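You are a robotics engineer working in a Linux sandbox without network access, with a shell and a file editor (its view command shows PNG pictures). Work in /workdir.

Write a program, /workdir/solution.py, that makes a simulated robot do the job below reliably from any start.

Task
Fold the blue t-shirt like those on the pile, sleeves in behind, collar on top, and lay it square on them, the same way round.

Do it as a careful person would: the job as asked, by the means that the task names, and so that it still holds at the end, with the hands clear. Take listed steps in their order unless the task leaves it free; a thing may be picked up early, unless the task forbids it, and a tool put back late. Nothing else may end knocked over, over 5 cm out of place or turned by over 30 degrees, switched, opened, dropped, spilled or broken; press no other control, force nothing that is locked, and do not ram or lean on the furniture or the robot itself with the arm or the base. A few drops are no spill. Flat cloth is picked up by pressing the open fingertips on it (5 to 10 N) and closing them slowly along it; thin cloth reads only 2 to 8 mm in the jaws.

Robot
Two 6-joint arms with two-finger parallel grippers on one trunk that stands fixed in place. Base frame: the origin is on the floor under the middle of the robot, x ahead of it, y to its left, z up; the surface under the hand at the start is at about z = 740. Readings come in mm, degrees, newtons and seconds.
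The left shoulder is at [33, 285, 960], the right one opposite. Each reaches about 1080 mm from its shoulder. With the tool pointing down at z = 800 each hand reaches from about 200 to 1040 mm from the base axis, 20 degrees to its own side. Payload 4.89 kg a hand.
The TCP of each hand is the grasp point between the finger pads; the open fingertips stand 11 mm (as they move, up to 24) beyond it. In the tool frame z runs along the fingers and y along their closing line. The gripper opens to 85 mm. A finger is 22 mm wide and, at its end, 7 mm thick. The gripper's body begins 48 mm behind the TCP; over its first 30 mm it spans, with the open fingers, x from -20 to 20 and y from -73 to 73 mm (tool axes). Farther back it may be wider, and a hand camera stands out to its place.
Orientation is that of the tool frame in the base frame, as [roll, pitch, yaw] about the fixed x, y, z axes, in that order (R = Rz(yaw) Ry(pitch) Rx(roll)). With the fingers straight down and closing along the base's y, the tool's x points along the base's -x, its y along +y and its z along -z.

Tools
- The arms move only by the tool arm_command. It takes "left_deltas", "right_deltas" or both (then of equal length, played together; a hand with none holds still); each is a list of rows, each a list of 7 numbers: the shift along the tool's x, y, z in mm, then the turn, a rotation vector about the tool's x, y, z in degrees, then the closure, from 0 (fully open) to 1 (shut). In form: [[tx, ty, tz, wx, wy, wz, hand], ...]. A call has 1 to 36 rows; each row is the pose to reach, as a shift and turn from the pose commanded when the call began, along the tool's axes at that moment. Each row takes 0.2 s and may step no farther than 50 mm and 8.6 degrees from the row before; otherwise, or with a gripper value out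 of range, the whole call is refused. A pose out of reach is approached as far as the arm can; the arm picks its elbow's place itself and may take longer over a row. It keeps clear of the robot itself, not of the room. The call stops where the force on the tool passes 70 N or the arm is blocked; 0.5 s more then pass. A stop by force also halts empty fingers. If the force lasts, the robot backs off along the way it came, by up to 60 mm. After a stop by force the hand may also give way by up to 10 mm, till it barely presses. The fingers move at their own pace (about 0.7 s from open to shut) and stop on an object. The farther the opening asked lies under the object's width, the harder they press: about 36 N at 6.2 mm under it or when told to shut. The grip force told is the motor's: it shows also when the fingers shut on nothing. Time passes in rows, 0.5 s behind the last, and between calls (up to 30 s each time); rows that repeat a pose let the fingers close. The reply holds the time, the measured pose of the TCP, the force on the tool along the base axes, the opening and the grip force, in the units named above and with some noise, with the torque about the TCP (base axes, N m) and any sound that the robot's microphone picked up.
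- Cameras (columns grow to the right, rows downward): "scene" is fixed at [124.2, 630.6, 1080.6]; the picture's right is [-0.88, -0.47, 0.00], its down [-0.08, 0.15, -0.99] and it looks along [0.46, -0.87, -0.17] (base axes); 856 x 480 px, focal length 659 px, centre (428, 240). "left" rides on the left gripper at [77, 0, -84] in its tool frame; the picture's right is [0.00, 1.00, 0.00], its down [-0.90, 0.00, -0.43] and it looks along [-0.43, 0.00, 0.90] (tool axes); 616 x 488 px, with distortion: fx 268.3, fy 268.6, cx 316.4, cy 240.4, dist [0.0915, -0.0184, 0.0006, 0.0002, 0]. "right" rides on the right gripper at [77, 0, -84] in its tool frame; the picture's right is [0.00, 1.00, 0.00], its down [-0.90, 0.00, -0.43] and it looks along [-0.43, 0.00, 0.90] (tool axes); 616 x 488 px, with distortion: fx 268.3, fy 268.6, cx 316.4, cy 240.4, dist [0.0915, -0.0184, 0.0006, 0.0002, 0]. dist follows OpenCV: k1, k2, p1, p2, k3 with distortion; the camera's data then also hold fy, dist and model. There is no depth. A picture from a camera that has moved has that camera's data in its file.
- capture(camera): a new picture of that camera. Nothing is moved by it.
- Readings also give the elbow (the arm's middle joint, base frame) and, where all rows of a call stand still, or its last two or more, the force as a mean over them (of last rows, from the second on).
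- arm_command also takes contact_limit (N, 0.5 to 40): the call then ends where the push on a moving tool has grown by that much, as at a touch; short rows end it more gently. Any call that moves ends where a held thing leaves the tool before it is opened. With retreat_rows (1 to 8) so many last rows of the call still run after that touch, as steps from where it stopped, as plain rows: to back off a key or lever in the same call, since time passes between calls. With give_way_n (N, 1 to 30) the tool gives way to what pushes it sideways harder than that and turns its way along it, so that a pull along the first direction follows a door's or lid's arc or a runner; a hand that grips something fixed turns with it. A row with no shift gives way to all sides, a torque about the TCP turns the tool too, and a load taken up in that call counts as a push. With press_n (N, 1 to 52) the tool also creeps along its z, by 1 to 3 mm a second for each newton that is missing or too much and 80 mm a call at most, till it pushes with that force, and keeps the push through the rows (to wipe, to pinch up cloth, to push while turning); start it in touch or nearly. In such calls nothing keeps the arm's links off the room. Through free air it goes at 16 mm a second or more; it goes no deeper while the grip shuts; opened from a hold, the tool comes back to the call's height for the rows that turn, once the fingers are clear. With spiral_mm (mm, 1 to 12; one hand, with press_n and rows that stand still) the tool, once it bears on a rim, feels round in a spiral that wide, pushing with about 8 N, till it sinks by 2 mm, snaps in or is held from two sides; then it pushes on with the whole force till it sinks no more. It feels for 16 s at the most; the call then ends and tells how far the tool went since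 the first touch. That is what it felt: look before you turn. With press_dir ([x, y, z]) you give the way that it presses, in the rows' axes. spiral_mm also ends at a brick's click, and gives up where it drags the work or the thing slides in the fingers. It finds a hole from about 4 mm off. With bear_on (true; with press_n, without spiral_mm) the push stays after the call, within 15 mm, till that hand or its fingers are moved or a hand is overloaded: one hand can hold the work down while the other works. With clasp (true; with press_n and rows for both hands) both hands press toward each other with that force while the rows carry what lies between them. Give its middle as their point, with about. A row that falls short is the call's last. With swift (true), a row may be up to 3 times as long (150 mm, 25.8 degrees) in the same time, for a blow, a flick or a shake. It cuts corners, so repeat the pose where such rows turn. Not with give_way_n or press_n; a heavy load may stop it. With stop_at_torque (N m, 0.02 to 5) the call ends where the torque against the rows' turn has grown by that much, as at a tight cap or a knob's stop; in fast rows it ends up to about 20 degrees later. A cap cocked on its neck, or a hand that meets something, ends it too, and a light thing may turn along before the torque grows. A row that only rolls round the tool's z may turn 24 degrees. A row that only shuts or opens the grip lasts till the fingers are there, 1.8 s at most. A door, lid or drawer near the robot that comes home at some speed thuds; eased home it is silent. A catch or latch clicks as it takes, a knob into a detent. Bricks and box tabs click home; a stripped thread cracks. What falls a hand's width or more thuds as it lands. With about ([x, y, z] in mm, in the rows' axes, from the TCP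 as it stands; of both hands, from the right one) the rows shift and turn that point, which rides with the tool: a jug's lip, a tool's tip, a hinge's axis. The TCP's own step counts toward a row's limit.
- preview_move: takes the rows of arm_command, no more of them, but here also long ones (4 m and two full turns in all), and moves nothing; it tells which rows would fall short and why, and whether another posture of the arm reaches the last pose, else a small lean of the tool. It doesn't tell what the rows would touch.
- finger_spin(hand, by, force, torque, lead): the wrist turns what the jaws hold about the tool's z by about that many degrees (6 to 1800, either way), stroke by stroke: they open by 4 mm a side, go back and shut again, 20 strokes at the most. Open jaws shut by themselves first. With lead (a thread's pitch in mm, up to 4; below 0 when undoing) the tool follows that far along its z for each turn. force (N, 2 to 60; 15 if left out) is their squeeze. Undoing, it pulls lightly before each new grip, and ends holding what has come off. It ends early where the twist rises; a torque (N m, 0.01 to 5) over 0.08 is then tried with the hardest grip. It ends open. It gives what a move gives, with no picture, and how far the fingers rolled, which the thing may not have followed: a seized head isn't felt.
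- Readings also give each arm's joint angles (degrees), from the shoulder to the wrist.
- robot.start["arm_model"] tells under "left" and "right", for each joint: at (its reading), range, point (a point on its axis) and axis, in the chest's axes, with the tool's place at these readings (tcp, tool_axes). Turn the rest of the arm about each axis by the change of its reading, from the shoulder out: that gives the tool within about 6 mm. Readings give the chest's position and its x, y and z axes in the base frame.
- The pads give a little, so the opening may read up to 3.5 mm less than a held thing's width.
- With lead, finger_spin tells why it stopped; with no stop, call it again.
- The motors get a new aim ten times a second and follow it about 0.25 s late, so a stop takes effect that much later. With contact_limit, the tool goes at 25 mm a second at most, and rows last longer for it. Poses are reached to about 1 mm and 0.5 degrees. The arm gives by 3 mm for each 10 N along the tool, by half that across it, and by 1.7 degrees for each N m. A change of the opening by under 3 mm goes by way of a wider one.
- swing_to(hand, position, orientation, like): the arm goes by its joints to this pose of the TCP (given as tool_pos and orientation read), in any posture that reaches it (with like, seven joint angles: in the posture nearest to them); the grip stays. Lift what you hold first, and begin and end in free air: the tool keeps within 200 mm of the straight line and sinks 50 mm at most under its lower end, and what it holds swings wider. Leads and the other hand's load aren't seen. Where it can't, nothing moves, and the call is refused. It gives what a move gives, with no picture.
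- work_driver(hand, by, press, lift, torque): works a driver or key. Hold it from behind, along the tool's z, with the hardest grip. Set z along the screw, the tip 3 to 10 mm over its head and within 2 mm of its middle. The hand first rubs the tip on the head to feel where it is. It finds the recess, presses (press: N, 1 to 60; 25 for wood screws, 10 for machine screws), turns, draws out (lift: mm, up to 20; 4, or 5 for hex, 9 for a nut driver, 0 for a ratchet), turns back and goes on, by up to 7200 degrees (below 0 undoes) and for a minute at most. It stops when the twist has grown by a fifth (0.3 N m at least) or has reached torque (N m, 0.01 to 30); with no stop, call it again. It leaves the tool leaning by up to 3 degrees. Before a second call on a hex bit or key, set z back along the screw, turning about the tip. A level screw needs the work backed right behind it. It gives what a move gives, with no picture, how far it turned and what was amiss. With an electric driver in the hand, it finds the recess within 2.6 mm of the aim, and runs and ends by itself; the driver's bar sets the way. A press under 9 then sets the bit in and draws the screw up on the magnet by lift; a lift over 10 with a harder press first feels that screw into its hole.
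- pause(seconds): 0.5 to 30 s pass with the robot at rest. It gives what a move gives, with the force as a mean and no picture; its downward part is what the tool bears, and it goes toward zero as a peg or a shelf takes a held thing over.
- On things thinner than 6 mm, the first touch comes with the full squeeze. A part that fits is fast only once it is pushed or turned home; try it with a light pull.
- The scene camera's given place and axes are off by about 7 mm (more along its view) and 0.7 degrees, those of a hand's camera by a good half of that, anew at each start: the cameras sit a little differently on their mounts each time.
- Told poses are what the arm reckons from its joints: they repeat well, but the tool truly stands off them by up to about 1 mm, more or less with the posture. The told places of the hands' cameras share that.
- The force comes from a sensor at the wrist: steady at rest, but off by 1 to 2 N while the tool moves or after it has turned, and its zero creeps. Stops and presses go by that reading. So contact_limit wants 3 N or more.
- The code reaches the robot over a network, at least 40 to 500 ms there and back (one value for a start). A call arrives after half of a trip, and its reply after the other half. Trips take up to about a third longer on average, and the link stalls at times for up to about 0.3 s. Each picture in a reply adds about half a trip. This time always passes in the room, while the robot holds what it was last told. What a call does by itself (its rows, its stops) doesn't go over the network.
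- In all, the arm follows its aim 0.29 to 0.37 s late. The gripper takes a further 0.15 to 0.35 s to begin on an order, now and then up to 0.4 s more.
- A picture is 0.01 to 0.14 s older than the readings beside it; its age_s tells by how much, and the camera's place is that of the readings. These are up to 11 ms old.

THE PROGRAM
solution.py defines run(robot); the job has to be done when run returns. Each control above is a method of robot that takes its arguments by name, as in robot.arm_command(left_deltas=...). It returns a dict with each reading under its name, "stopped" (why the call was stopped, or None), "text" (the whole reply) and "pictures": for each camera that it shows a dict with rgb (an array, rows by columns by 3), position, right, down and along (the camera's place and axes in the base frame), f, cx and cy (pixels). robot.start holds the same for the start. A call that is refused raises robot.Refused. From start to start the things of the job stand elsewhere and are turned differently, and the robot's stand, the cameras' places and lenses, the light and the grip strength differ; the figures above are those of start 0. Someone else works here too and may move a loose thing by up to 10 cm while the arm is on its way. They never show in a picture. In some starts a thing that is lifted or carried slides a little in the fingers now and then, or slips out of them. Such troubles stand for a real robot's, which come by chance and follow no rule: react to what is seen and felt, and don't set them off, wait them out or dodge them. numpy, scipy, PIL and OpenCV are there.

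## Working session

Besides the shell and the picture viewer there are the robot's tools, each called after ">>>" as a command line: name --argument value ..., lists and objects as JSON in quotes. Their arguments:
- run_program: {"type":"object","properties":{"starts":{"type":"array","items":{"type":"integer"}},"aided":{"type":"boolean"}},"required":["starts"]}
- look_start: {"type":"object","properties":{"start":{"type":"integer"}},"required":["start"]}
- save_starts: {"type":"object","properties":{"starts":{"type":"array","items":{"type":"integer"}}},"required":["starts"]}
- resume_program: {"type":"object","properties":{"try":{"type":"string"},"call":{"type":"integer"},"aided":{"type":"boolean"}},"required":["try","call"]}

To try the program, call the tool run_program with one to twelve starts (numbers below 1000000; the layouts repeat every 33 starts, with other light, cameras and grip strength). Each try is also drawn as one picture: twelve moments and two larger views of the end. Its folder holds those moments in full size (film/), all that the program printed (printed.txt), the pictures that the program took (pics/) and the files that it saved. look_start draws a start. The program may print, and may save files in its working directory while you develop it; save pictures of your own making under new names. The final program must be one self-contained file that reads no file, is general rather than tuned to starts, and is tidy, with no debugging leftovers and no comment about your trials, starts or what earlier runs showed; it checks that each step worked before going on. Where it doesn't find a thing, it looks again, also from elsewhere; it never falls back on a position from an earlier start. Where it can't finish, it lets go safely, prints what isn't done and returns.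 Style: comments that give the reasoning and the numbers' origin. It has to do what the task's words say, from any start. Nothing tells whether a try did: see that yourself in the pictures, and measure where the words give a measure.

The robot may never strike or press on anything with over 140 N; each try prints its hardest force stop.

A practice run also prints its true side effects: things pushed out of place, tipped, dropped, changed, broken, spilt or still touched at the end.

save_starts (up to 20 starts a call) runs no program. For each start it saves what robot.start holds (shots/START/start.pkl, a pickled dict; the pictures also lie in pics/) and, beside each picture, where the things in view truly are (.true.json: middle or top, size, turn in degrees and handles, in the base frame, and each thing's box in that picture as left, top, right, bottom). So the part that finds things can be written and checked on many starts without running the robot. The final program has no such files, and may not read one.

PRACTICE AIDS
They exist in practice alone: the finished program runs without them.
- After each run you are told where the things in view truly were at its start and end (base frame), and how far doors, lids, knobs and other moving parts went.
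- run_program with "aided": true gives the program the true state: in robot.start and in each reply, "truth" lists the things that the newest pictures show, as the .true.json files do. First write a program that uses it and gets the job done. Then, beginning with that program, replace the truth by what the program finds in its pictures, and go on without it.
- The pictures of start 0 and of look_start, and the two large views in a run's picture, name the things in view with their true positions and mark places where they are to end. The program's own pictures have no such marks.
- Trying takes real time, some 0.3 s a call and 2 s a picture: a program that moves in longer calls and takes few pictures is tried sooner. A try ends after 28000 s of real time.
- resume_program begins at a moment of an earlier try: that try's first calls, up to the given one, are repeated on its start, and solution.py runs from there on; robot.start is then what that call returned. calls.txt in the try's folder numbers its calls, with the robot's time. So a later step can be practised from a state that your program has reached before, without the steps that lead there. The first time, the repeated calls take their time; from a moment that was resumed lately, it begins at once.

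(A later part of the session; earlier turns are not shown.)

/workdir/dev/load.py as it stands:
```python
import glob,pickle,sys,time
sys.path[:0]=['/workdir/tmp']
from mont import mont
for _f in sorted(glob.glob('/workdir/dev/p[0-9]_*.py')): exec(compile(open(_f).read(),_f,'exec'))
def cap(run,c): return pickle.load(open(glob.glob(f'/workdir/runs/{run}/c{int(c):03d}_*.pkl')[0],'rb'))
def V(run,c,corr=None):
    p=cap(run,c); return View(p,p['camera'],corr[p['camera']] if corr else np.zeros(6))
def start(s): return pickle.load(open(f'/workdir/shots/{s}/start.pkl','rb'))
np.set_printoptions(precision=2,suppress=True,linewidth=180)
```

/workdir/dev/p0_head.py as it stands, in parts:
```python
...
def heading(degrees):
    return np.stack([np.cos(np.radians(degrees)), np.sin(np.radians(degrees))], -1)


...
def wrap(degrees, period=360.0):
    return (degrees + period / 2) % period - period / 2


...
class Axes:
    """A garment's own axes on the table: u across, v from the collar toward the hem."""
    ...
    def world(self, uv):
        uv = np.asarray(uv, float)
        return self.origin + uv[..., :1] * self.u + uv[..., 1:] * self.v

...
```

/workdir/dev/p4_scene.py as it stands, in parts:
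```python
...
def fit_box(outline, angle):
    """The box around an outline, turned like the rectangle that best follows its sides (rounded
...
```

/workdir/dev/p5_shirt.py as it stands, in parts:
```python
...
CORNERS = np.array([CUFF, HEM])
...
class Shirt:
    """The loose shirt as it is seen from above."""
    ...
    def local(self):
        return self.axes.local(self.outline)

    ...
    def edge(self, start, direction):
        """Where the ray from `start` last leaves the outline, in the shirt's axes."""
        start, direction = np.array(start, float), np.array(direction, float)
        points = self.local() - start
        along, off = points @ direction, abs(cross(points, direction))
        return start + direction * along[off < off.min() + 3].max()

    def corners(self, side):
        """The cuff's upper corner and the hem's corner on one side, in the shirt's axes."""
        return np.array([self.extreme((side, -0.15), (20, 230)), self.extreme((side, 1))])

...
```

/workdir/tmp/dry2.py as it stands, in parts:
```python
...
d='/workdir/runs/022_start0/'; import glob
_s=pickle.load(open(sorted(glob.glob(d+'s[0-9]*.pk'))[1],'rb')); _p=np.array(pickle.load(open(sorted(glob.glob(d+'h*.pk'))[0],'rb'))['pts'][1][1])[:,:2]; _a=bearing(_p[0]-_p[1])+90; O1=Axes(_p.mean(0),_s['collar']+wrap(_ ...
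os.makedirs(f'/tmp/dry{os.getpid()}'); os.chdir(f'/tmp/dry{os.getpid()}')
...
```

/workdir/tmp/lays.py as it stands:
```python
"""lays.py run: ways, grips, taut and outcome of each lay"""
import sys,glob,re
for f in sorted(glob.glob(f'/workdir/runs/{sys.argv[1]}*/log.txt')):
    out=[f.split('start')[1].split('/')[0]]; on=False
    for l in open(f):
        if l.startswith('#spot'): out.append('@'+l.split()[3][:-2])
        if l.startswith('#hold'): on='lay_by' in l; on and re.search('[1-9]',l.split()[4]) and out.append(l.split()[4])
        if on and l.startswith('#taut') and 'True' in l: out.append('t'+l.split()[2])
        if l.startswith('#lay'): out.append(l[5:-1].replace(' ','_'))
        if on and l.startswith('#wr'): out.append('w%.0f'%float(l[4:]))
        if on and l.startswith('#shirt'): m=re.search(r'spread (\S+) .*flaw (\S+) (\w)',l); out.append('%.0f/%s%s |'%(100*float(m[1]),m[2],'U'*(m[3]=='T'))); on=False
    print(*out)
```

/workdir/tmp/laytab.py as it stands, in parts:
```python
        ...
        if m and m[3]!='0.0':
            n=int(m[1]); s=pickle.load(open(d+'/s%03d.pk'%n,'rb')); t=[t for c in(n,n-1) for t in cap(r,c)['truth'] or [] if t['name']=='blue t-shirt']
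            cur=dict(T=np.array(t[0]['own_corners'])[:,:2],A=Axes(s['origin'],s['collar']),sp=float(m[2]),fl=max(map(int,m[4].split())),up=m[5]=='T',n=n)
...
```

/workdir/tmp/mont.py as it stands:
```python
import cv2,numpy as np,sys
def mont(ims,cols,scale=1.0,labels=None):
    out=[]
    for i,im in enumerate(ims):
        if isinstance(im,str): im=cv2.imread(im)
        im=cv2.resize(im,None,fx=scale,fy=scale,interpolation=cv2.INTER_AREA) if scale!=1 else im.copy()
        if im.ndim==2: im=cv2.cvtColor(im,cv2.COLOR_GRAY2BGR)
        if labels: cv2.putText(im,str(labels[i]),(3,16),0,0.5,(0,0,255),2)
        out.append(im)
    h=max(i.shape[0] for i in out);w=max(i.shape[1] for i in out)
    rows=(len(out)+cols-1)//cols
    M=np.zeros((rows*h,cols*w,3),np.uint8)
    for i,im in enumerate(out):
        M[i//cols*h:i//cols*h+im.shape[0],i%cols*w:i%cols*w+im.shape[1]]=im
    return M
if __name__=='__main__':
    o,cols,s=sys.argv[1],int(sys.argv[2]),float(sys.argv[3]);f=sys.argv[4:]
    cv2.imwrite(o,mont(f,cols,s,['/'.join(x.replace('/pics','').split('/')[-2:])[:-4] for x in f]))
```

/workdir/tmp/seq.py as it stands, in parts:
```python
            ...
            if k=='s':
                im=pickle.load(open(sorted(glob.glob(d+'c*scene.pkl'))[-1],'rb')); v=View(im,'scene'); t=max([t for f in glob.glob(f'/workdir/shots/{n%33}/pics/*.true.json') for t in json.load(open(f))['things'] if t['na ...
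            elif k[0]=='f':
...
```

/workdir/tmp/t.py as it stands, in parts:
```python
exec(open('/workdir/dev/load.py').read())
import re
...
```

>>> run_program --starts '[330,331,333,337,338,342,343,346,349,350,355,356]' --aided true

```text
start 330: the program ran to its end; ended at 342 s after 139 calls; force stops 0; side effects: none; picture: runs/030_start330/film.png
truly, at the start (base frame, mm): blue t-shirt middle [524.0, -29.0, 766.0], its own corners (two of the hem, then the upper outer ends) [[538.0, -41.0, 741.0], [527.0, 25.0, 741.0], [520.0, 66.0, 745.0], [559.0, -121.0, 741.0]], the middle of its top edge [565.0, 79.0, 741.0], 24% lying open; folded blue t-shirt middle [499.0, 308.0, 792.0], turned -93.0 degrees; folded blue t-shirt middle [503.0, 299.0, 771.0], turned -92.0 degrees; folded blue t-shirt middle [508.0, 303.0, 750.0], turned -95.0 degrees
truly, at the end (base frame, mm): blue t-shirt middle [674.0, -98.0, 743.0], its own corners (two of the hem, then the upper outer ends) [[551.0, 143.0, 742.0], [855.0, 82.0, 743.0], [896.0, -240.0, 747.0], [417.0, -172.0, 750.0]], the middle of its top edge [649.0, -291.0, 742.0], 99% lying open; folded blue t-shirt middle [499.0, 308.0, 792.0], turned -93.0 degrees; folded blue t-shirt middle [503.0, 299.0, 771.0], turned -92.0 degrees; folded blue t-shirt middle [508.0, 303.0, 750.0], turned -95.0 degrees; touch-up case middle [785.0, -445.0, 755.0], turned -90.0 degrees

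start 331: the program ran to its end; ended at 370 s after 157 calls; force stops 0; side effects: none; picture: runs/030_start331/film.png
truly, at the start (base frame, mm): blue t-shirt middle [464.0, -84.0, 766.0], its own corners (two of the hem, then the upper outer ends) [[480.0, -95.0, 741.0], [461.0, -31.0, 741.0], [447.0, 9.0, 745.0], [511.0, -171.0, 741.0]], the middle of its top edge [490.0, 28.0, 741.0], 24% lying open; folded blue t-shirt middle [423.0, 244.0, 792.0], turned -101.0 degrees; touch-up case middle [685.0, -495.0, 755.0], turned -90.0 degrees; folded blue t-shirt middle [425.0, 229.0, 771.0], turned -100.0 degrees; folded blue t-shirt middle [431.0, 236.0, 750.0], turned -103.0 degrees; shoe brush middle [575.0, -645.0, 757.0], turned 2.0 degrees; cream jar middle [685.0, -652.0, 758.0], turned -90.0 degrees
truly, at the end (base frame, mm): blue t-shirt middle [682.0, -56.0, 743.0], its own corners (two of the hem, then the upper outer ends) [[627.0, 217.0, 751.0], [901.0, 89.0, 745.0], [861.0, -252.0, 748.0], [415.0, -60.0, 743.0]], the middle of its top edge [606.0, -241.0, 742.0], 100% lying open; touch-up case middle [685.0, -495.0, 755.0], turned -90.0 degrees; folded blue t-shirt middle [423.0, 244.0, 792.0], turned -101.0 degrees; folded blue t-shirt middle [425.0, 229.0, 771.0], turned -100.0 degrees; folded blue t-shirt middle [431.0, 236.0, 750.0], turned -103.0 degrees; shoe brush middle [575.0, -645.0, 757.0], turned 2.0 degrees; cream jar middle [685.0, -652.0, 758.0], turned -90.0 degrees

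start 333: the program ran to its end; ended at 341 s after 151 calls; force stops 0; side effects: none; picture: runs/030_start333/film.png
truly, at the start (base frame, mm): blue t-shirt middle [517.0, 12.0, 766.0], its own corners (two of the hem, then the upper outer ends) [[534.0, 3.0, 741.0], [508.0, 65.0, 741.0], [491.0, 103.0, 745.0], [573.0, -69.0, 741.0]], the middle of its top edge [531.0, 126.0, 741.0], 24% lying open; folded blue t-shirt middle [591.0, 350.0, 792.0], turned -94.0 degrees; folded blue t-shirt middle [594.0, 340.0, 771.0], turned -93.0 degrees; touch-up case middle [785.0, -395.0, 755.0], turned -90.0 degrees; folded blue t-shirt middle [600.0, 344.0, 750.0], turned -96.0 degrees; shoe brush middle [675.0, -545.0, 757.0], turned 2.0 degrees; cream jar middle [785.0, -552.0, 758.0], turned -90.0 degrees
truly, at the end (base frame, mm): blue t-shirt middle [669.0, -59.0, 743.0], its own corners (two of the hem, then the upper outer ends) [[545.0, 180.0, 742.0], [846.0, 142.0, 752.0], [894.0, -200.0, 752.0], [411.0, -135.0, 750.0]], the middle of its top edge [644.0, -253.0, 742.0], 100% lying open; folded blue t-shirt middle [591.0, 350.0, 792.0], turned -94.0 degrees; folded blue t-shirt middle [594.0, 340.0, 771.0], turned -93.0 degrees; touch-up case middle [785.0, -395.0, 755.0], turned -90.0 degrees; folded blue t-shirt middle [600.0, 344.0, 750.0], turned -96.0 degrees; shoe brush middle [675.0, -545.0, 757.0], turned 2.0 degrees; cream jar middle [785.0, -552.0, 758.0], turned -90.0 degrees

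start 337: the program ran to its end; ended at 470 s after 169 calls; force stops 0; side effects: none; picture: runs/030_start337/film.png
truly, at the start (base frame, mm): blue t-shirt middle [666.0, -31.0, 766.0], its own corners (two of the hem, then the upper outer ends) [[682.0, -20.0, 741.0], [616.0, -13.0, 741.0], [574.0, -9.0, 745.0], [765.0, -22.0, 741.0]], the middle of its top edge [574.0, 38.0, 741.0], 24% lying open; folded blue t-shirt middle [508.0, 252.0, 792.0], turned -38.0 degrees; folded blue t-shirt middle [513.0, 255.0, 771.0], turned -37.0 degrees; folded blue t-shirt middle [513.0, 263.0, 750.0], turned -40.0 degrees
truly, at the end (base frame, mm): blue t-shirt middle [724.0, -19.0, 744.0], its own corners (two of the hem, then the upper outer ends) [[772.0, 189.0, 750.0], [952.0, 105.0, 742.0], [888.0, -227.0, 754.0], [460.0, 7.0, 753.0]], the middle of its top edge [631.0, -188.0, 742.0], 91% lying open; folded blue t-shirt middle [508.0, 252.0, 792.0], turned -38.0 degrees; folded blue t-shirt middle [513.0, 255.0, 771.0], turned -37.0 degrees; folded blue t-shirt middle [513.0, 263.0, 750.0], turned -40.0 degrees

start 338: the program ran to its end; ended at 352 s after 136 calls; force stops 0; side effects: none; picture: runs/030_start338/film.png
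truly, at the start (base frame, mm): blue t-shirt middle [501.0, -63.0, 766.0], its own corners (two of the hem, then the upper outer ends) [[518.0, -72.0, 741.0], [494.0, -10.0, 741.0], [478.0, 29.0, 745.0], [555.0, -146.0, 741.0]], the middle of its top edge [519.0, 51.0, 741.0], 24% lying open; folded blue t-shirt middle [566.0, 228.0, 792.0], turned -93.0 degrees; folded blue t-shirt middle [570.0, 219.0, 771.0], turned -92.0 degrees; folded blue t-shirt middle [575.0, 223.0, 750.0], turned -95.0 degrees; touch-up case middle [735.0, -495.0, 755.0], turned -90.0 degrees; shoe brush middle [625.0, -645.0, 757.0], turned 2.0 degrees; cream jar middle [735.0, -652.0, 758.0], turned -90.0 degrees
truly, at the end (base frame, mm): blue t-shirt middle [652.0, -142.0, 743.0], its own corners (two of the hem, then the upper outer ends) [[491.0, 70.0, 742.0], [792.0, 81.0, 752.0], [897.0, -250.0, 755.0], [413.0, -253.0, 755.0]], the middle of its top edge [655.0, -339.0, 742.0], 98% lying open; folded blue t-shirt middle [566.0, 228.0, 792.0], turned -93.0 degrees; folded blue t-shirt middle [570.0, 219.0, 771.0], turned -92.0 degrees; folded blue t-shirt middle [575.0, 223.0, 750.0], turned -95.0 degrees; touch-up case middle [735.0, -495.0, 755.0], turned -90.0 degrees; shoe brush middle [625.0, -645.0, 757.0], turned 2.0 degrees; cream jar middle [735.0, -652.0, 758.0], turned -90.0 degrees

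start 342: the program ran to its end; ended at 344 s after 157 calls; force stops 0; side effects: none; picture: runs/030_start342/film.png
truly, at the start (base frame, mm): blue t-shirt middle [484.0, -65.0, 766.0], its own corners (two of the hem, then the upper outer ends) [[503.0, -63.0, 741.0], [449.0, -25.0, 741.0], [414.0, -1.0, 745.0], [574.0, -105.0, 741.0]], the middle of its top edge [437.0, 40.0, 741.0], 24% lying open; folded blue t-shirt middle [454.0, 257.0, 792.0], turned -90.0 degrees; folded blue t-shirt middle [460.0, 251.0, 771.0], turned -89.0 degrees; folded blue t-shirt middle [463.0, 255.0, 750.0], turned -92.0 degrees; touch-up case middle [685.0, -495.0, 755.0], turned -90.0 degrees
truly, at the end (base frame, mm): blue t-shirt middle [574.0, -93.0, 743.0], its own corners (two of the hem, then the upper outer ends) [[769.0, -278.0, 752.0], [468.0, -333.0, 742.0], [315.0, -29.0, 756.0], [793.0, 54.0, 755.0]], the middle of its top edge [538.0, 97.0, 742.0], 99% lying open; folded blue t-shirt middle [454.0, 257.0, 792.0], turned -90.0 degrees; folded blue t-shirt middle [460.0, 251.0, 771.0], turned -89.0 degrees; folded blue t-shirt middle [463.0, 255.0, 750.0], turned -92.0 degrees; touch-up case middle [685.0, -495.0, 755.0], turned -90.0 degrees

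start 343: the program ran to its end; ended at 362 s after 157 calls; force stops 0; side effects: none; picture: runs/030_start343/film.png
truly, at the start (base frame, mm): blue t-shirt middle [385.0, -196.0, 766.0], its own corners (two of the hem, then the upper outer ends) [[402.0, -204.0, 741.0], [376.0, -143.0, 741.0], [359.0, -105.0, 745.0], [441.0, -277.0, 741.0]], the middle of its top edge [399.0, -82.0, 741.0], 24% lying open; folded blue t-shirt middle [393.0, 146.0, 792.0], turned -89.0 degrees; touch-up case middle [635.0, -595.0, 755.0], turned -90.0 degrees; folded blue t-shirt middle [399.0, 141.0, 771.0], turned -88.0 degrees; shoe brush middle [525.0, -745.0, 757.0], turned 2.0 degrees; cream jar middle [635.0, -752.0, 758.0], turned -90.0 degrees
truly, at the end (base frame, mm): blue t-shirt middle [638.0, -146.0, 743.0], its own corners (two of the hem, then the upper outer ends) [[617.0, 125.0, 742.0], [870.0, -33.0, 747.0], [790.0, -363.0, 753.0], [371.0, -118.0, 749.0]], the middle of its top edge [540.0, -317.0, 742.0], 100% lying open; folded blue t-shirt middle [393.0, 146.0, 792.0], turned -89.0 degrees; touch-up case middle [635.0, -595.0, 755.0], turned -90.0 degrees; folded blue t-shirt middle [399.0, 141.0, 771.0], turned -88.0 degrees; folded blue t-shirt middle [403.0, 145.0, 750.0], turned -90.0 degrees; shoe brush middle [525.0, -745.0, 757.0], turned 2.0 degrees; cream jar middle [635.0, -752.0, 758.0], turned -90.0 degrees; sole rubber middle [495.0, -820.0, 756.0], turned -94.0 degrees

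start 346: the program ran to its end; ended at 74 s after 32 calls; force stops 0; side effects: none; picture: runs/030_start346/film.png
truly, at the start (base frame, mm): blue t-shirt middle [494.0, -42.0, 766.0], its own corners (two of the hem, then the upper outer ends) [[512.0, -47.0, 741.0], [475.0, 8.0, 741.0], [450.0, 43.0, 745.0], [565.0, -111.0, 741.0]], the middle of its top edge [486.0, 73.0, 741.0], 24% lying open; folded blue t-shirt middle [570.0, 276.0, 792.0], turned -96.0 degrees; folded blue t-shirt middle [572.0, 265.0, 771.0], turned -95.0 degrees; folded blue t-shirt middle [578.0, 268.0, 750.0], turned -98.0 degrees; touch-up case middle [735.0, -445.0, 755.0], turned -90.0 degrees
truly, at the end (base frame, mm): blue t-shirt middle [500.0, -47.0, 763.0], its own corners (two of the hem, then the upper outer ends) [[512.0, -47.0, 741.0], [476.0, 5.0, 741.0], [452.0, 38.0, 742.0], [601.0, -143.0, 741.0]], the middle of its top edge [506.0, 80.0, 746.0], 27% lying open; folded blue t-shirt middle [570.0, 276.0, 792.0], turned -96.0 degrees; folded blue t-shirt middle [572.0, 265.0, 771.0], turned -95.0 degrees; folded blue t-shirt middle [578.0, 268.0, 750.0], turned -98.0 degrees; touch-up case middle [735.0, -445.0, 755.0], turned -90.0 degrees
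Setback: a move fell short (stopped in row 5 (left hand): the held thing left the tool; the commanded pose is now the measured one).

start 349: the program ran to its end; ended at 356 s after 140 calls; force stops 0; side effects: none; picture: runs/030_start349/film.png
truly, at the start (base frame, mm): blue t-shirt middle [486.0, -29.0, 766.0], its own corners (two of the hem, then the upper outer ends) [[505.0, -32.0, 741.0], [460.0, 17.0, 741.0], [431.0, 48.0, 745.0], [566.0, -88.0, 741.0]], the middle of its top edge [462.0, 83.0, 741.0], 24% lying open; folded blue t-shirt middle [497.0, 243.0, 792.0], turned -100.0 degrees; folded blue t-shirt middle [499.0, 229.0, 771.0], turned -99.0 degrees; folded blue t-shirt middle [505.0, 234.0, 750.0], turned -101.0 degrees; touch-up case middle [685.0, -495.0, 755.0], turned -90.0 degrees
truly, at the end (base frame, mm): blue t-shirt middle [509.0, -108.0, 743.0], its own corners (two of the hem, then the upper outer ends) [[694.0, 87.0, 751.0], [753.0, -218.0, 742.0], [447.0, -366.0, 753.0], [366.0, 110.0, 752.0]], the middle of its top edge [318.0, -147.0, 742.0], 99% lying open; folded blue t-shirt middle [498.0, 243.0, 792.0], turned -100.0 degrees; folded blue t-shirt middle [499.0, 229.0, 771.0], turned -99.0 degrees; folded blue t-shirt middle [505.0, 234.0, 750.0], turned -101.0 degrees; touch-up case middle [685.0, -495.0, 755.0], turned -90.0 degrees

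start 350: the program ran to its end; ended at 348 s after 140 calls; force stops 0; side effects: none; picture: runs/030_start350/film.png
truly, at the start (base frame, mm): blue t-shirt middle [429.0, -45.0, 766.0], its own corners (two of the hem, then the upper outer ends) [[444.0, -56.0, 741.0], [427.0, 8.0, 741.0], [415.0, 48.0, 745.0], [472.0, -134.0, 741.0]], the middle of its top edge [459.0, 65.0, 741.0], 24% lying open; folded blue t-shirt middle [534.0, 283.0, 792.0], turned -87.0 degrees; folded blue t-shirt middle [541.0, 280.0, 771.0], turned -85.0 degrees; folded blue t-shirt middle [546.0, 284.0, 750.0], turned -88.0 degrees; touch-up case middle [685.0, -445.0, 755.0], turned -90.0 degrees
truly, at the end (base frame, mm): blue t-shirt middle [492.0, -126.0, 744.0], its own corners (two of the hem, then the upper outer ends) [[699.0, 24.0, 757.0], [711.0, -260.0, 742.0], [387.0, -374.0, 753.0], [394.0, 117.0, 749.0]], the middle of its top edge [304.0, -129.0, 742.0], 95% lying open; folded blue t-shirt middle [534.0, 283.0, 792.0], turned -87.0 degrees; folded blue t-shirt middle [541.0, 280.0, 771.0], turned -85.0 degrees; folded blue t-shirt middle [546.0, 284.0, 750.0], turned -88.0 degrees; touch-up case middle [685.0, -445.0, 755.0], turned -90.0 degrees

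start 355: the program ran to its end; ended at 360 s after 137 calls; force stops 0; side effects: none; picture: runs/030_start355/film.png
truly, at the start (base frame, mm): blue t-shirt middle [437.0, -137.0, 766.0], its own corners (two of the hem, then the upper outer ends) [[456.0, -141.0, 741.0], [415.0, -89.0, 741.0], [388.0, -56.0, 745.0], [512.0, -201.0, 741.0]], the middle of its top edge [421.0, -23.0, 741.0], 24% lying open; folded blue t-shirt middle [519.0, 173.0, 792.0], turned -92.0 degrees; folded blue t-shirt middle [523.0, 166.0, 771.0], turned -91.0 degrees; folded blue t-shirt middle [528.0, 169.0, 750.0], turned -93.0 degrees
truly, at the end (base frame, mm): blue t-shirt middle [493.0, -182.0, 744.0], its own corners (two of the hem, then the upper outer ends) [[665.0, 0.0, 748.0], [734.0, -282.0, 748.0], [432.0, -439.0, 756.0], [360.0, 37.0, 748.0]], the middle of its top edge [308.0, -215.0, 742.0], 94% lying open; folded blue t-shirt middle [519.0, 173.0, 792.0], turned -92.0 degrees; folded blue t-shirt middle [523.0, 166.0, 771.0], turned -91.0 degrees; folded blue t-shirt middle [528.0, 169.0, 750.0], turned -93.0 degrees; touch-up case middle [685.0, -545.0, 755.0], turned -90.0 degrees

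start 356: the program ran to its end; ended at 333 s after 142 calls; force stops 0; side effects: none; picture: runs/030_start356/film.png
truly, at the start (base frame, mm): blue t-shirt middle [488.0, -37.0, 766.0], its own corners (two of the hem, then the upper outer ends) [[503.0, -49.0, 741.0], [490.0, 17.0, 741.0], [482.0, 58.0, 745.0], [526.0, -128.0, 741.0]], the middle of its top edge [526.0, 72.0, 741.0], 24% lying open; folded blue t-shirt middle [509.0, 235.0, 792.0], turned -103.0 degrees; folded blue t-shirt middle [510.0, 221.0, 771.0], turned -102.0 degrees; folded blue t-shirt middle [516.0, 228.0, 750.0], turned -105.0 degrees; touch-up case middle [685.0, -495.0, 755.0], turned -90.0 degrees
truly, at the end (base frame, mm): blue t-shirt middle [502.0, -110.0, 743.0], its own corners (two of the hem, then the upper outer ends) [[690.0, 85.0, 742.0], [744.0, -222.0, 751.0], [431.0, -372.0, 749.0], [356.0, 111.0, 755.0]], the middle of its top edge [309.0, -143.0, 742.0], 100% lying open; folded blue t-shirt middle [509.0, 235.0, 792.0], turned -103.0 degrees; folded blue t-shirt middle [510.0, 221.0, 771.0], turned -102.0 degrees; folded blue t-shirt middle [517.0, 228.0, 750.0], turned -105.0 degrees; touch-up case middle [685.0, -495.0, 755.0], turned -90.0 degrees
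```

```bash
cd /workdir/tmp; python3 lays.py 030
```

```text
330 @260 t323 B_-8_8 w19 84/49 | A_2_16 w9 101/16 | B_2_0 w8 102/16 | r0,l12 A_-8_16 w8 102/9 | B_2_8 w7 104/13 | r0,l12 A_-8_16 w8 102/12 | B_-8_8 w7 103/14 |
331 @250 B_2_16 w12 98/13 | A_-8_0 w11 99/15 | B_-8_8 w17 99/38 | A_2_8 w15 97/34 | B_-8_8 w16 100/16 | A_2_16 w61 102/12U | B_2_16 w11 103/14 |
333 @260 B_2_16 w12 98/19 | A_2_16 w16 96/18 | B_2_16 w12 99/11 | A_2_16 w12 99/11 | B_-8_8 w10 100/13 | A_2_8 w10 100/14 | B_-8_16 w10 102/13 |
337 @240 r24,l0 t274 B_2_16 w16 86/70 | A_-8_8 w63 95/26U | B_2_0 w23 96/29 | A_-8_16 w65 90/64U | B_2_16 w30 89/48 | A_2_0 w26 88/70 | r-48,l0 B_-8_8 w18 94/56 |
338 @270 r0,l24 t256 B_-8_8 w20 79/86 | A_2_16 w14 97/19 | B_-8_0 w16 99/17 | A_2_16 w12 98/20 | B_2_16 w11 101/17 | A_2_16 w10 100/12 | B_2_16 w9 101/13 |
342 @100 B_2_8 w12 98/30 | A_2_16 w15 98/14 | B_2_0 w11 101/17 | A_2_16 w12 101/15 | B_-8_0 w10 102/14 | A_-8_16 w11 101/15 | B_2_16 w10 102/15 |
343 @240 t269 B_-8_16 w22 87/71 | A_2_16 w55 98/27U | B_-8_0 w23 96/21 | A_2_8 w13 101/13 | B_2_8 w12 103/15 | A_2_0 w16 100/17 | r0,l12 B_2_0 w10 103/13 |
346 @190
349 @190 B_2_16 w11 100/12 | l36,r0 A_-8_8 w12 100/8 | r0,l36 B_-8_16 w8 103/11 | l12,r0 t319 A_-8_8 w10 100/12 | r0,l36 B_2_8 w8 104/13 | l24,r0 t329 A_-8_8 w8 103/17 | r0,l36 B_-8_0 w8 103/12 |
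350 @180 r0,l24 B_-8_8 w9 101/9 | A_2_8 w9 100/10 | r0,l36 B_2_8 w9 101/13 | A_2_8 w10 101/12 | r0,l48 B_-8_8 w11 95/32 | t335 A_2_16 w9 100/21 | r0,l48 B_2_8 w10 98/15 |
355 @190 t319 B_2_16 w23 94/32 | t312 A_-8_8 w25 92/52 | r0,l36 B_-8_8 w9 103/14 | t308 A_-8_8 w13 98/17 | r0,l48 B_2_16 w8 103/12 | t309 A_2_8 w14 97/18 | r0,l48 B_2_16 w14 97/23 |
356 @190 B_-8_8 w17 93/35 | l24,r0 t319 A_2_8 w16 95/18 | r0,l24 B_-8_16 w9 102/12 | A_-8_8 w11 101/11 | r0,l24 B_-8_8 w9 101/12 | l12,r0 A_2_0 w9 102/13 | r0,l24 B_2_16 w8 103/18 |
```

```bash
cd /workdir/tmp; rm -f a.png; python3 seq.py a.png 220 8 1,2,3,4,5,6,7,8 030_start337 030_start333 030_start338 030_start355 030_start331; grep -A12 "^#hold lay_by" ../runs/030_start337/log.txt | grep -v -E "pause|capture|^--|press_n" | sed -E 's/ w=[0-9]+//; s/.press_dir[^}]*//; s/ f [-0-9. ]+ g / g /g' | grep -E "^#hold|^#taut|#width|contact" | cut -c1-200
```

```text
#hold lay_by_side 6.4 ways r24,l0 [('down', [[665, 165, 740, 14, 0, 0], [884, 74, 744, -7, 20, -2]]), ('laid', [[944, 94, 751, -66, 16, -6], [869, -223, 748, -87, 0, 0]])]
#width [2.8, 2.8]
50 arm_c 13 {'contact_limit': 3} t=145.3 |L p 448 192 1241 g 2.8 |R p 382 -75 1244 g 2.8 stopped in row 8 (right hand): the force on the tool changed by as much as was asked; the commanded pose now li
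#taut 233 274 True
#hold lay_by_side 2.3 ways r0,l0 [('down', [[688, 181, 740, 23, 0, 0], [486, -62, 740, 68, 0, 0]]), ('laid', [[942, 90, 750, 50, 9, -8], [871, -218, 748, 95, 0, 0]])]
#width [2.5, 2.5]
67 arm_c 8 {'contact_limit': 3} t=196.7 |L p 504 279 1206 g 2.5 |R p 380 -32 1260 g 2.5
#taut 276 339 False
#hold lay_by_side 2.4 ways r0,l0 [('down', [[739, 229, 740, 13, 0, 0], [482, 38, 740, 58, 0, 0]]), ('laid', [[944, 94, 750, 52, 10, -7], [869, -223, 748, 97, 0, 0]])]
#width [2.8, 2.5]
84 arm_c 8 {'contact_limit': 3} t=239.6 |L p 568 320 1167 g 2.8 |R p 406 34 1266 g 2.5
#taut 278 343 False
#hold lay_by_side 2.3 ways r0,l0 [('down', [[756, 237, 740, 12, 0, 0], [501, 35, 740, 57, 0, 0]]), ('laid', [[942, 90, 750, 50, 9, -8], [871, -218, 748, 95, 0, 0]])]
#width [3.6, 2.8]
101 arm_c 7 {'contact_limit': 3} t=292.5 |L p 454 222 1239 g 3.1 |R p 372 -108 1243 g 2.8
#taut 280 340 False
#hold lay_by_side 2.4 ways r0,l0 [('down', [[735, 180, 740, 17, 0, 0], [477, 7, 740, 62, 0, 0]]), ('laid', [[944, 94, 750, 60, 10, -6], [869, -223, 748, 105, 0, 0]])]
#width [3.1, 2.5]
118 arm_c 8 {'contact_limit': 3} t=341.9 |L p 456 226 1241 g 3.1 |R p 371 -108 1243 g 2.5
#taut 278 344 False
#hold lay_by_side 30.5 ways r0,l0 [('down', [[740, 192, 740, 8, 0, 0], [501, 48, 740, 53, 0, 0]]), ('laid', [[721, 223, 748, 21, 0, 0], [484, -1, 748, 66, 0, 0]])]
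#width [2.8, 2.0]
135 arm_c 10 {'contact_limit': 3} t=386.2 |L p 1037 43 1146 g 2.8 |R p 929 -280 1258 g 2.0
#taut 263 344 False
#hold lay_by_side 6.1 ways r-48,l0 [('down', [[914, 82, 742, -68, 3, -7], [912, -194, 742, 19, 8, 3]]), ('laid', [[942, 90, 750, -83, 12, 1], [871, -218, 748, 4, 0, 0]])]
#width [2.0, 2.0]
155 arm_c 11 {'contact_limit': 3} t=441.3 |L p 507 279 1208 g 2.0 |R p 379 -30 1262 g 2.0
#taut 248 339 False
```

View /workdir/tmp/a.png

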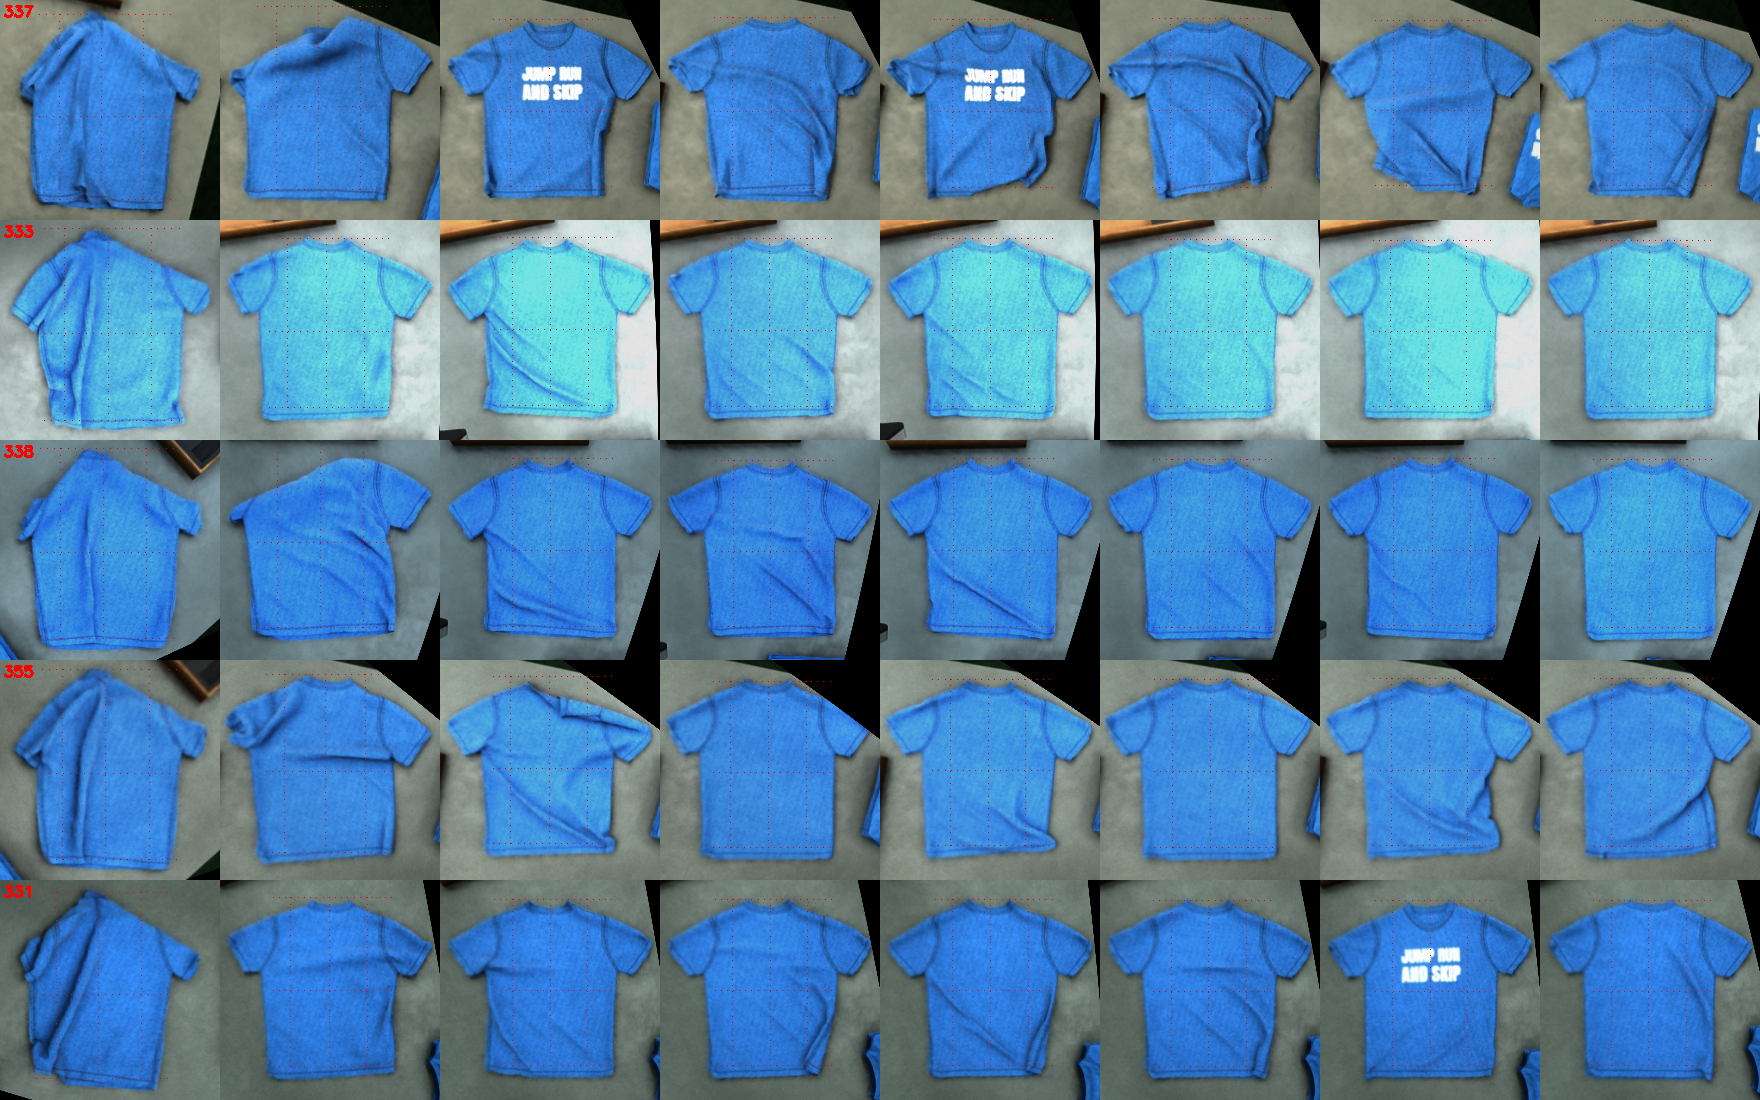

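```bash
cd /workdir/tmp; cat > pat.py <<'E'
exec(open('/workdir/dev/load.py').read())
import re,json
rows=[];C=[]
for d in sorted(glob.glob('/workdir/runs/030*/')):
    n=int(d.split('start')[1][:-1]); t=max([t for f in glob.glob(f'/workdir/shots/{n%33}/pics/*.true.json') for t in json.load(open(f))['things'] if t['name'].startswith('folded')],key=lambda t:t['centre'][2]); P=Axes(t['centre'][:2],t['yaw']+90)
    lay=None;k=0
    for l in open(d+'log.txt'):
        if l.startswith('#spot'): m=re.search(r'(\[.*\]) (\S+)',l); SP=Axes(eval(m[1]),float(m[2]))
        if l.startswith('#lay'): lay=l.split()[1:];k+=1
        if l.startswith('#wr'): w=float(l[4:])
        if l.startswith('#shirt') and lay:
            s=pickle.load(open(d+'s%03d.pk'%int(l.split()[1]),'rb')); sh=Shirt(s['outline'],False,Axes(s['origin'],s['collar'])); up='True' in l
            side=(1 if lay[0]=='B' else -1)*(-1 if up else 1); way=heading(float(lay[2]))@[side*sh.axes.u,sh.axes.v]
            pts=sh.axes.world([(-side*157,v) for v in range(200,433,29)])
            gap=next((g for g in range(0,200,5) if (abs(P.local(pts-g*way))<[95,115]).all(1).any()),200)
            dis=np.linalg.norm(abs(sh.corners(-side))-CORNERS,axis=1)[1]
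            if k>1: rows.append((gap,round(dis),round(100*sh.spread),n))
            if sh.spread>1.015 and not up and w<11: C.append([*[sh.edge((0,v),(1,0))[0]/2-sh.edge((0,v),(-1,0))[0]/2 for v in(220,300,380)],*abs(sh.corners(1)).ravel(),*abs(sh.corners(-1)).ravel(),sh.edge((0,0),(0,1))[1],sh.local()[:,1].min()])
            if sh.spread>.97 and not up: print(lay,n,np.round(SP.local(sh.axes.world((0,216)))-[0,216])*[side,1],round(side*wrap(sh.axes.collar-SP.collar),1),end=' ; ') if lay[2]=='16' else 0
print();print(sorted(rows)[:22]); print(np.mean([r[1] for r in rows if r[0]==200]),np.percentile([r[1] for r in rows if r[0]==200],90)); print(len(C),np.mean(C,0).round(1),np.std(C,0).round(1))
E
python3 pat.py
```

```text
['A', '2', '16'] 330 [ -4. -19.] 2.6 ; ['A', '-8', '16'] 330 [ -6. -13.] 1.6 ; ['A', '-8', '16'] 330 [-4. -4.] 0.9 ; ['B', '2', '16'] 331 [  2. -10.] -0.1 ; ['B', '2', '16'] 331 [-2. 13.] -2.1 ; ['B', '2', '16'] 333 [ 6. -8.] 1.7 ; ['B', '2', '16'] 333 [ 3. -6.] 1.0 ; ['A', '2', '16'] 333 [-2.  1.] -0.7 ; ['B', '-8', '16'] 333 [ -3. -10.] 2.1 ; ['A', '2', '16'] 338 [-10. -12.] 0.1 ; ['A', '2', '16'] 338 [ -4. -18.] 0.9 ; ['B', '2', '16'] 338 [-1.  3.] -0.2 ; ['A', '2', '16'] 338 [  1. -12.] 1.3 ; ['B', '2', '16'] 338 [-0. -3.] 1.2 ; ['A', '2', '16'] 342 [-3. -8.] 0.3 ; ['A', '2', '16'] 342 [-1. -9.] 2.3 ; ['A', '-8', '16'] 342 [-5. -8.] 1.7 ; ['B', '2', '16'] 342 [-7.  0.] 0.4 ; ['B', '2', '16'] 349 [-6.  1.] -0.4 ; ['B', '-8', '16'] 349 [-3. -7.] 1.4 ; ['A', '2', '16'] 350 [-4.  9.] -0.1 ; ['B', '2', '16'] 355 [-4. -5.] -0.5 ; ['B', '-8', '16'] 356 [-5. -8.] 1.4 ; ['B', '2', '16'] 356 [-6.  0.] 0.5 ; 
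[(55, 3, 102, 356), (55, 8, 103, 356), (55, 9, 103, 343), (55, 10, 101, 356), (55, 12, 102, 331), (60, 28, 98, 343), (60, 42, 99, 331), (60, 60, 94, 337), (65, 8, 103, 343), (65, 18, 100, 331), (65, 68, 90, 337), (70, 3, 103, 349), (70, 3, 103, 355), (70, 4, 103, 349), (70, 8, 103, 331), (70, 10, 96, 343), (75, 4, 103, 355), (75, 4, 104, 349), (75, 27, 95, 337), (80, 25, 97, 355), (85, 26, 96, 337), (105, 50, 89, 337)]
11.731707317073171 20.0
19 [161.6 159.2 159.2 246.1 105.  152.4 427.3 246.7 107.4 153.8 428.5 435.6  -1.2] [1.  1.  1.2 2.5 4.2 4.1 3.8 3.2 5.2 2.4 4.1 1.6 1.3]
```

```bash
cd /workdir/tmp; cat > skew.py <<'E'
exec(open('/workdir/dev/load.py').read())
import re,json
R=[]
for d in sorted(sum([glob.glob(f'/workdir/runs/{a}*/') for a in sys.argv[1:]],[])):
    T=open(d+'log.txt').read()
    if '#final' not in T or '#V c' in T: continue
    n=int(d.split('start')[1][:-1]); t=max([t for f in glob.glob(f'/workdir/shots/{n%33}/pics/*.true.json') for t in json.load(open(f))['things'] if t['name'].startswith('folded')],key=lambda t:t['centre'][2]); P=Axes(t['centre'][:2],t['yaw']+90)
    S=sorted(glob.glob(d+'s[0-9]*.pk')); s=pickle.load(open(S[-1],'rb')); ax,size=fit_box(s['outline'],s['collar']); sh=Shirt(s['outline'],False,ax)
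    sk=sh.edge((60,0),(0,1))[1]-sh.edge((-60,0),(0,1))[1]
    N=[eval(m) for m in re.findall(r"'neck': (\[.*?\])",T[:T.rindex('#hold')])][-1]; F=[eval(m) for m in re.findall(r"'neck': (\[.*?\])",T)][-1]
    ang=float(re.search(r'#final .* ang (\S+)',T)[1]); w=eval(re.findall(r'#width (.*)',T)[-1])
    R.append([n,sk,wrap(ax.collar-s['collar']),-ax.local(N[:2])[0],P.local(F[:2])[0],ang,wrap(P.collar-ax.collar),*w]); print(*np.round(R[-1],1))
R=np.array(R); print(np.corrcoef(np.c_[R[:,1:7],R[:,4]-R[:,3]].T).round(2)); print(np.linalg.lstsq(np.c_[R[:,[1,3]],np.ones(len(R))],R[:,4],rcond=None)[:2])
E
python3 skew.py 026 027 028 029
```

```text
198.0 1.4 -1.2 -8.2 -6.0 1.9 -101.4 6.8 7.3
199.0 -10.2 2.6 -7.9 -16.5 -0.9 99.3 8.1 5.5
201.0 -1.6 -0.9 0.5 -6.1 -0.5 165.2 6.6 8.4
202.0 5.3 1.4 2.9 -9.2 -1.6 135.3 6.5 8.4
204.0 -1.7 1.8 -1.4 -8.3 -1.2 119.8 8.0 7.0
205.0 -2.7 2.2 0.2 -0.5 0.8 169.0 7.5 8.1
206.0 2.5 -0.9 -3.3 -15.8 -2.5 168.0 8.1 6.9
207.0 7.2 -0.5 -4.4 -3.5 0.2 54.6 7.2 7.9
212.0 2.7 0.9 -2.5 -4.7 2.3 103.1 8.4 8.4
216.0 -0.5 -0.6 -7.1 -1.5 2.1 -94.0 7.6 7.6
226.0 1.6 -0.4 1.6 -8.2 -1.9 116.4 7.5 7.1
236.0 0.0 1.5 3.3 5.8 1.0 150.0 7.7 6.7
242.0 3.2 -0.2 -9.4 -22.4 -1.6 119.2 8.5 6.9
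263.0 3.0 3.1 -5.0 -5.1 -0.4 86.3 7.3 8.2
281.0 3.0 0.8 -1.2 2.0 1.7 113.9 7.5 7.2
285.0 0.5 -1.6 4.1 -2.7 -0.9 88.2 8.1 7.6
289.0 -3.5 -0.1 -1.9 6.1 1.5 90.1 7.6 7.6
294.0 2.8 -0.6 5.3 0.0 1.2 114.6 8.2 8.2
297.0 8.5 -1.5 -2.8 -9.8 -2.7 101.3 6.5 8.4
298.0 -3.8 -1.0 -0.8 12.5 1.8 100.9 7.5 7.5
301.0 1.7 -1.1 -5.8 -4.9 1.2 112.6 8.2 8.9
308.0 1.5 2.2 4.3 18.4 3.7 114.9 7.5 7.2
311.0 -2.4 -5.2 -2.0 25.3 3.1 104.3 7.1 7.6
312.0 7.4 1.3 4.9 4.8 0.8 86.7 8.4 7.8
329.0 -4.8 0.5 -2.8 1.9 3.4 93.2 8.4 8.1
[[ 1.   -0.08  0.19 -0.15 -0.28 -0.04 -0.26]
 [-0.08  1.    0.1  -0.25 -0.07  0.19 -0.32]
 [ 0.19  0.1   1.    0.45  0.07  0.46  0.05]
 [-0.15 -0.25  0.45  1.    0.76 -0.03  0.91]
 [-0.28 -0.07  0.07  0.76  1.   -0.31  0.82]
 [-0.04  0.19  0.46 -0.03 -0.31  1.   -0.24]
 [-0.26 -0.32  0.05  0.91  0.82 -0.24  1.  ]]
(array([-0.62,  1.23,  0.52]), array([1952.45]))
```

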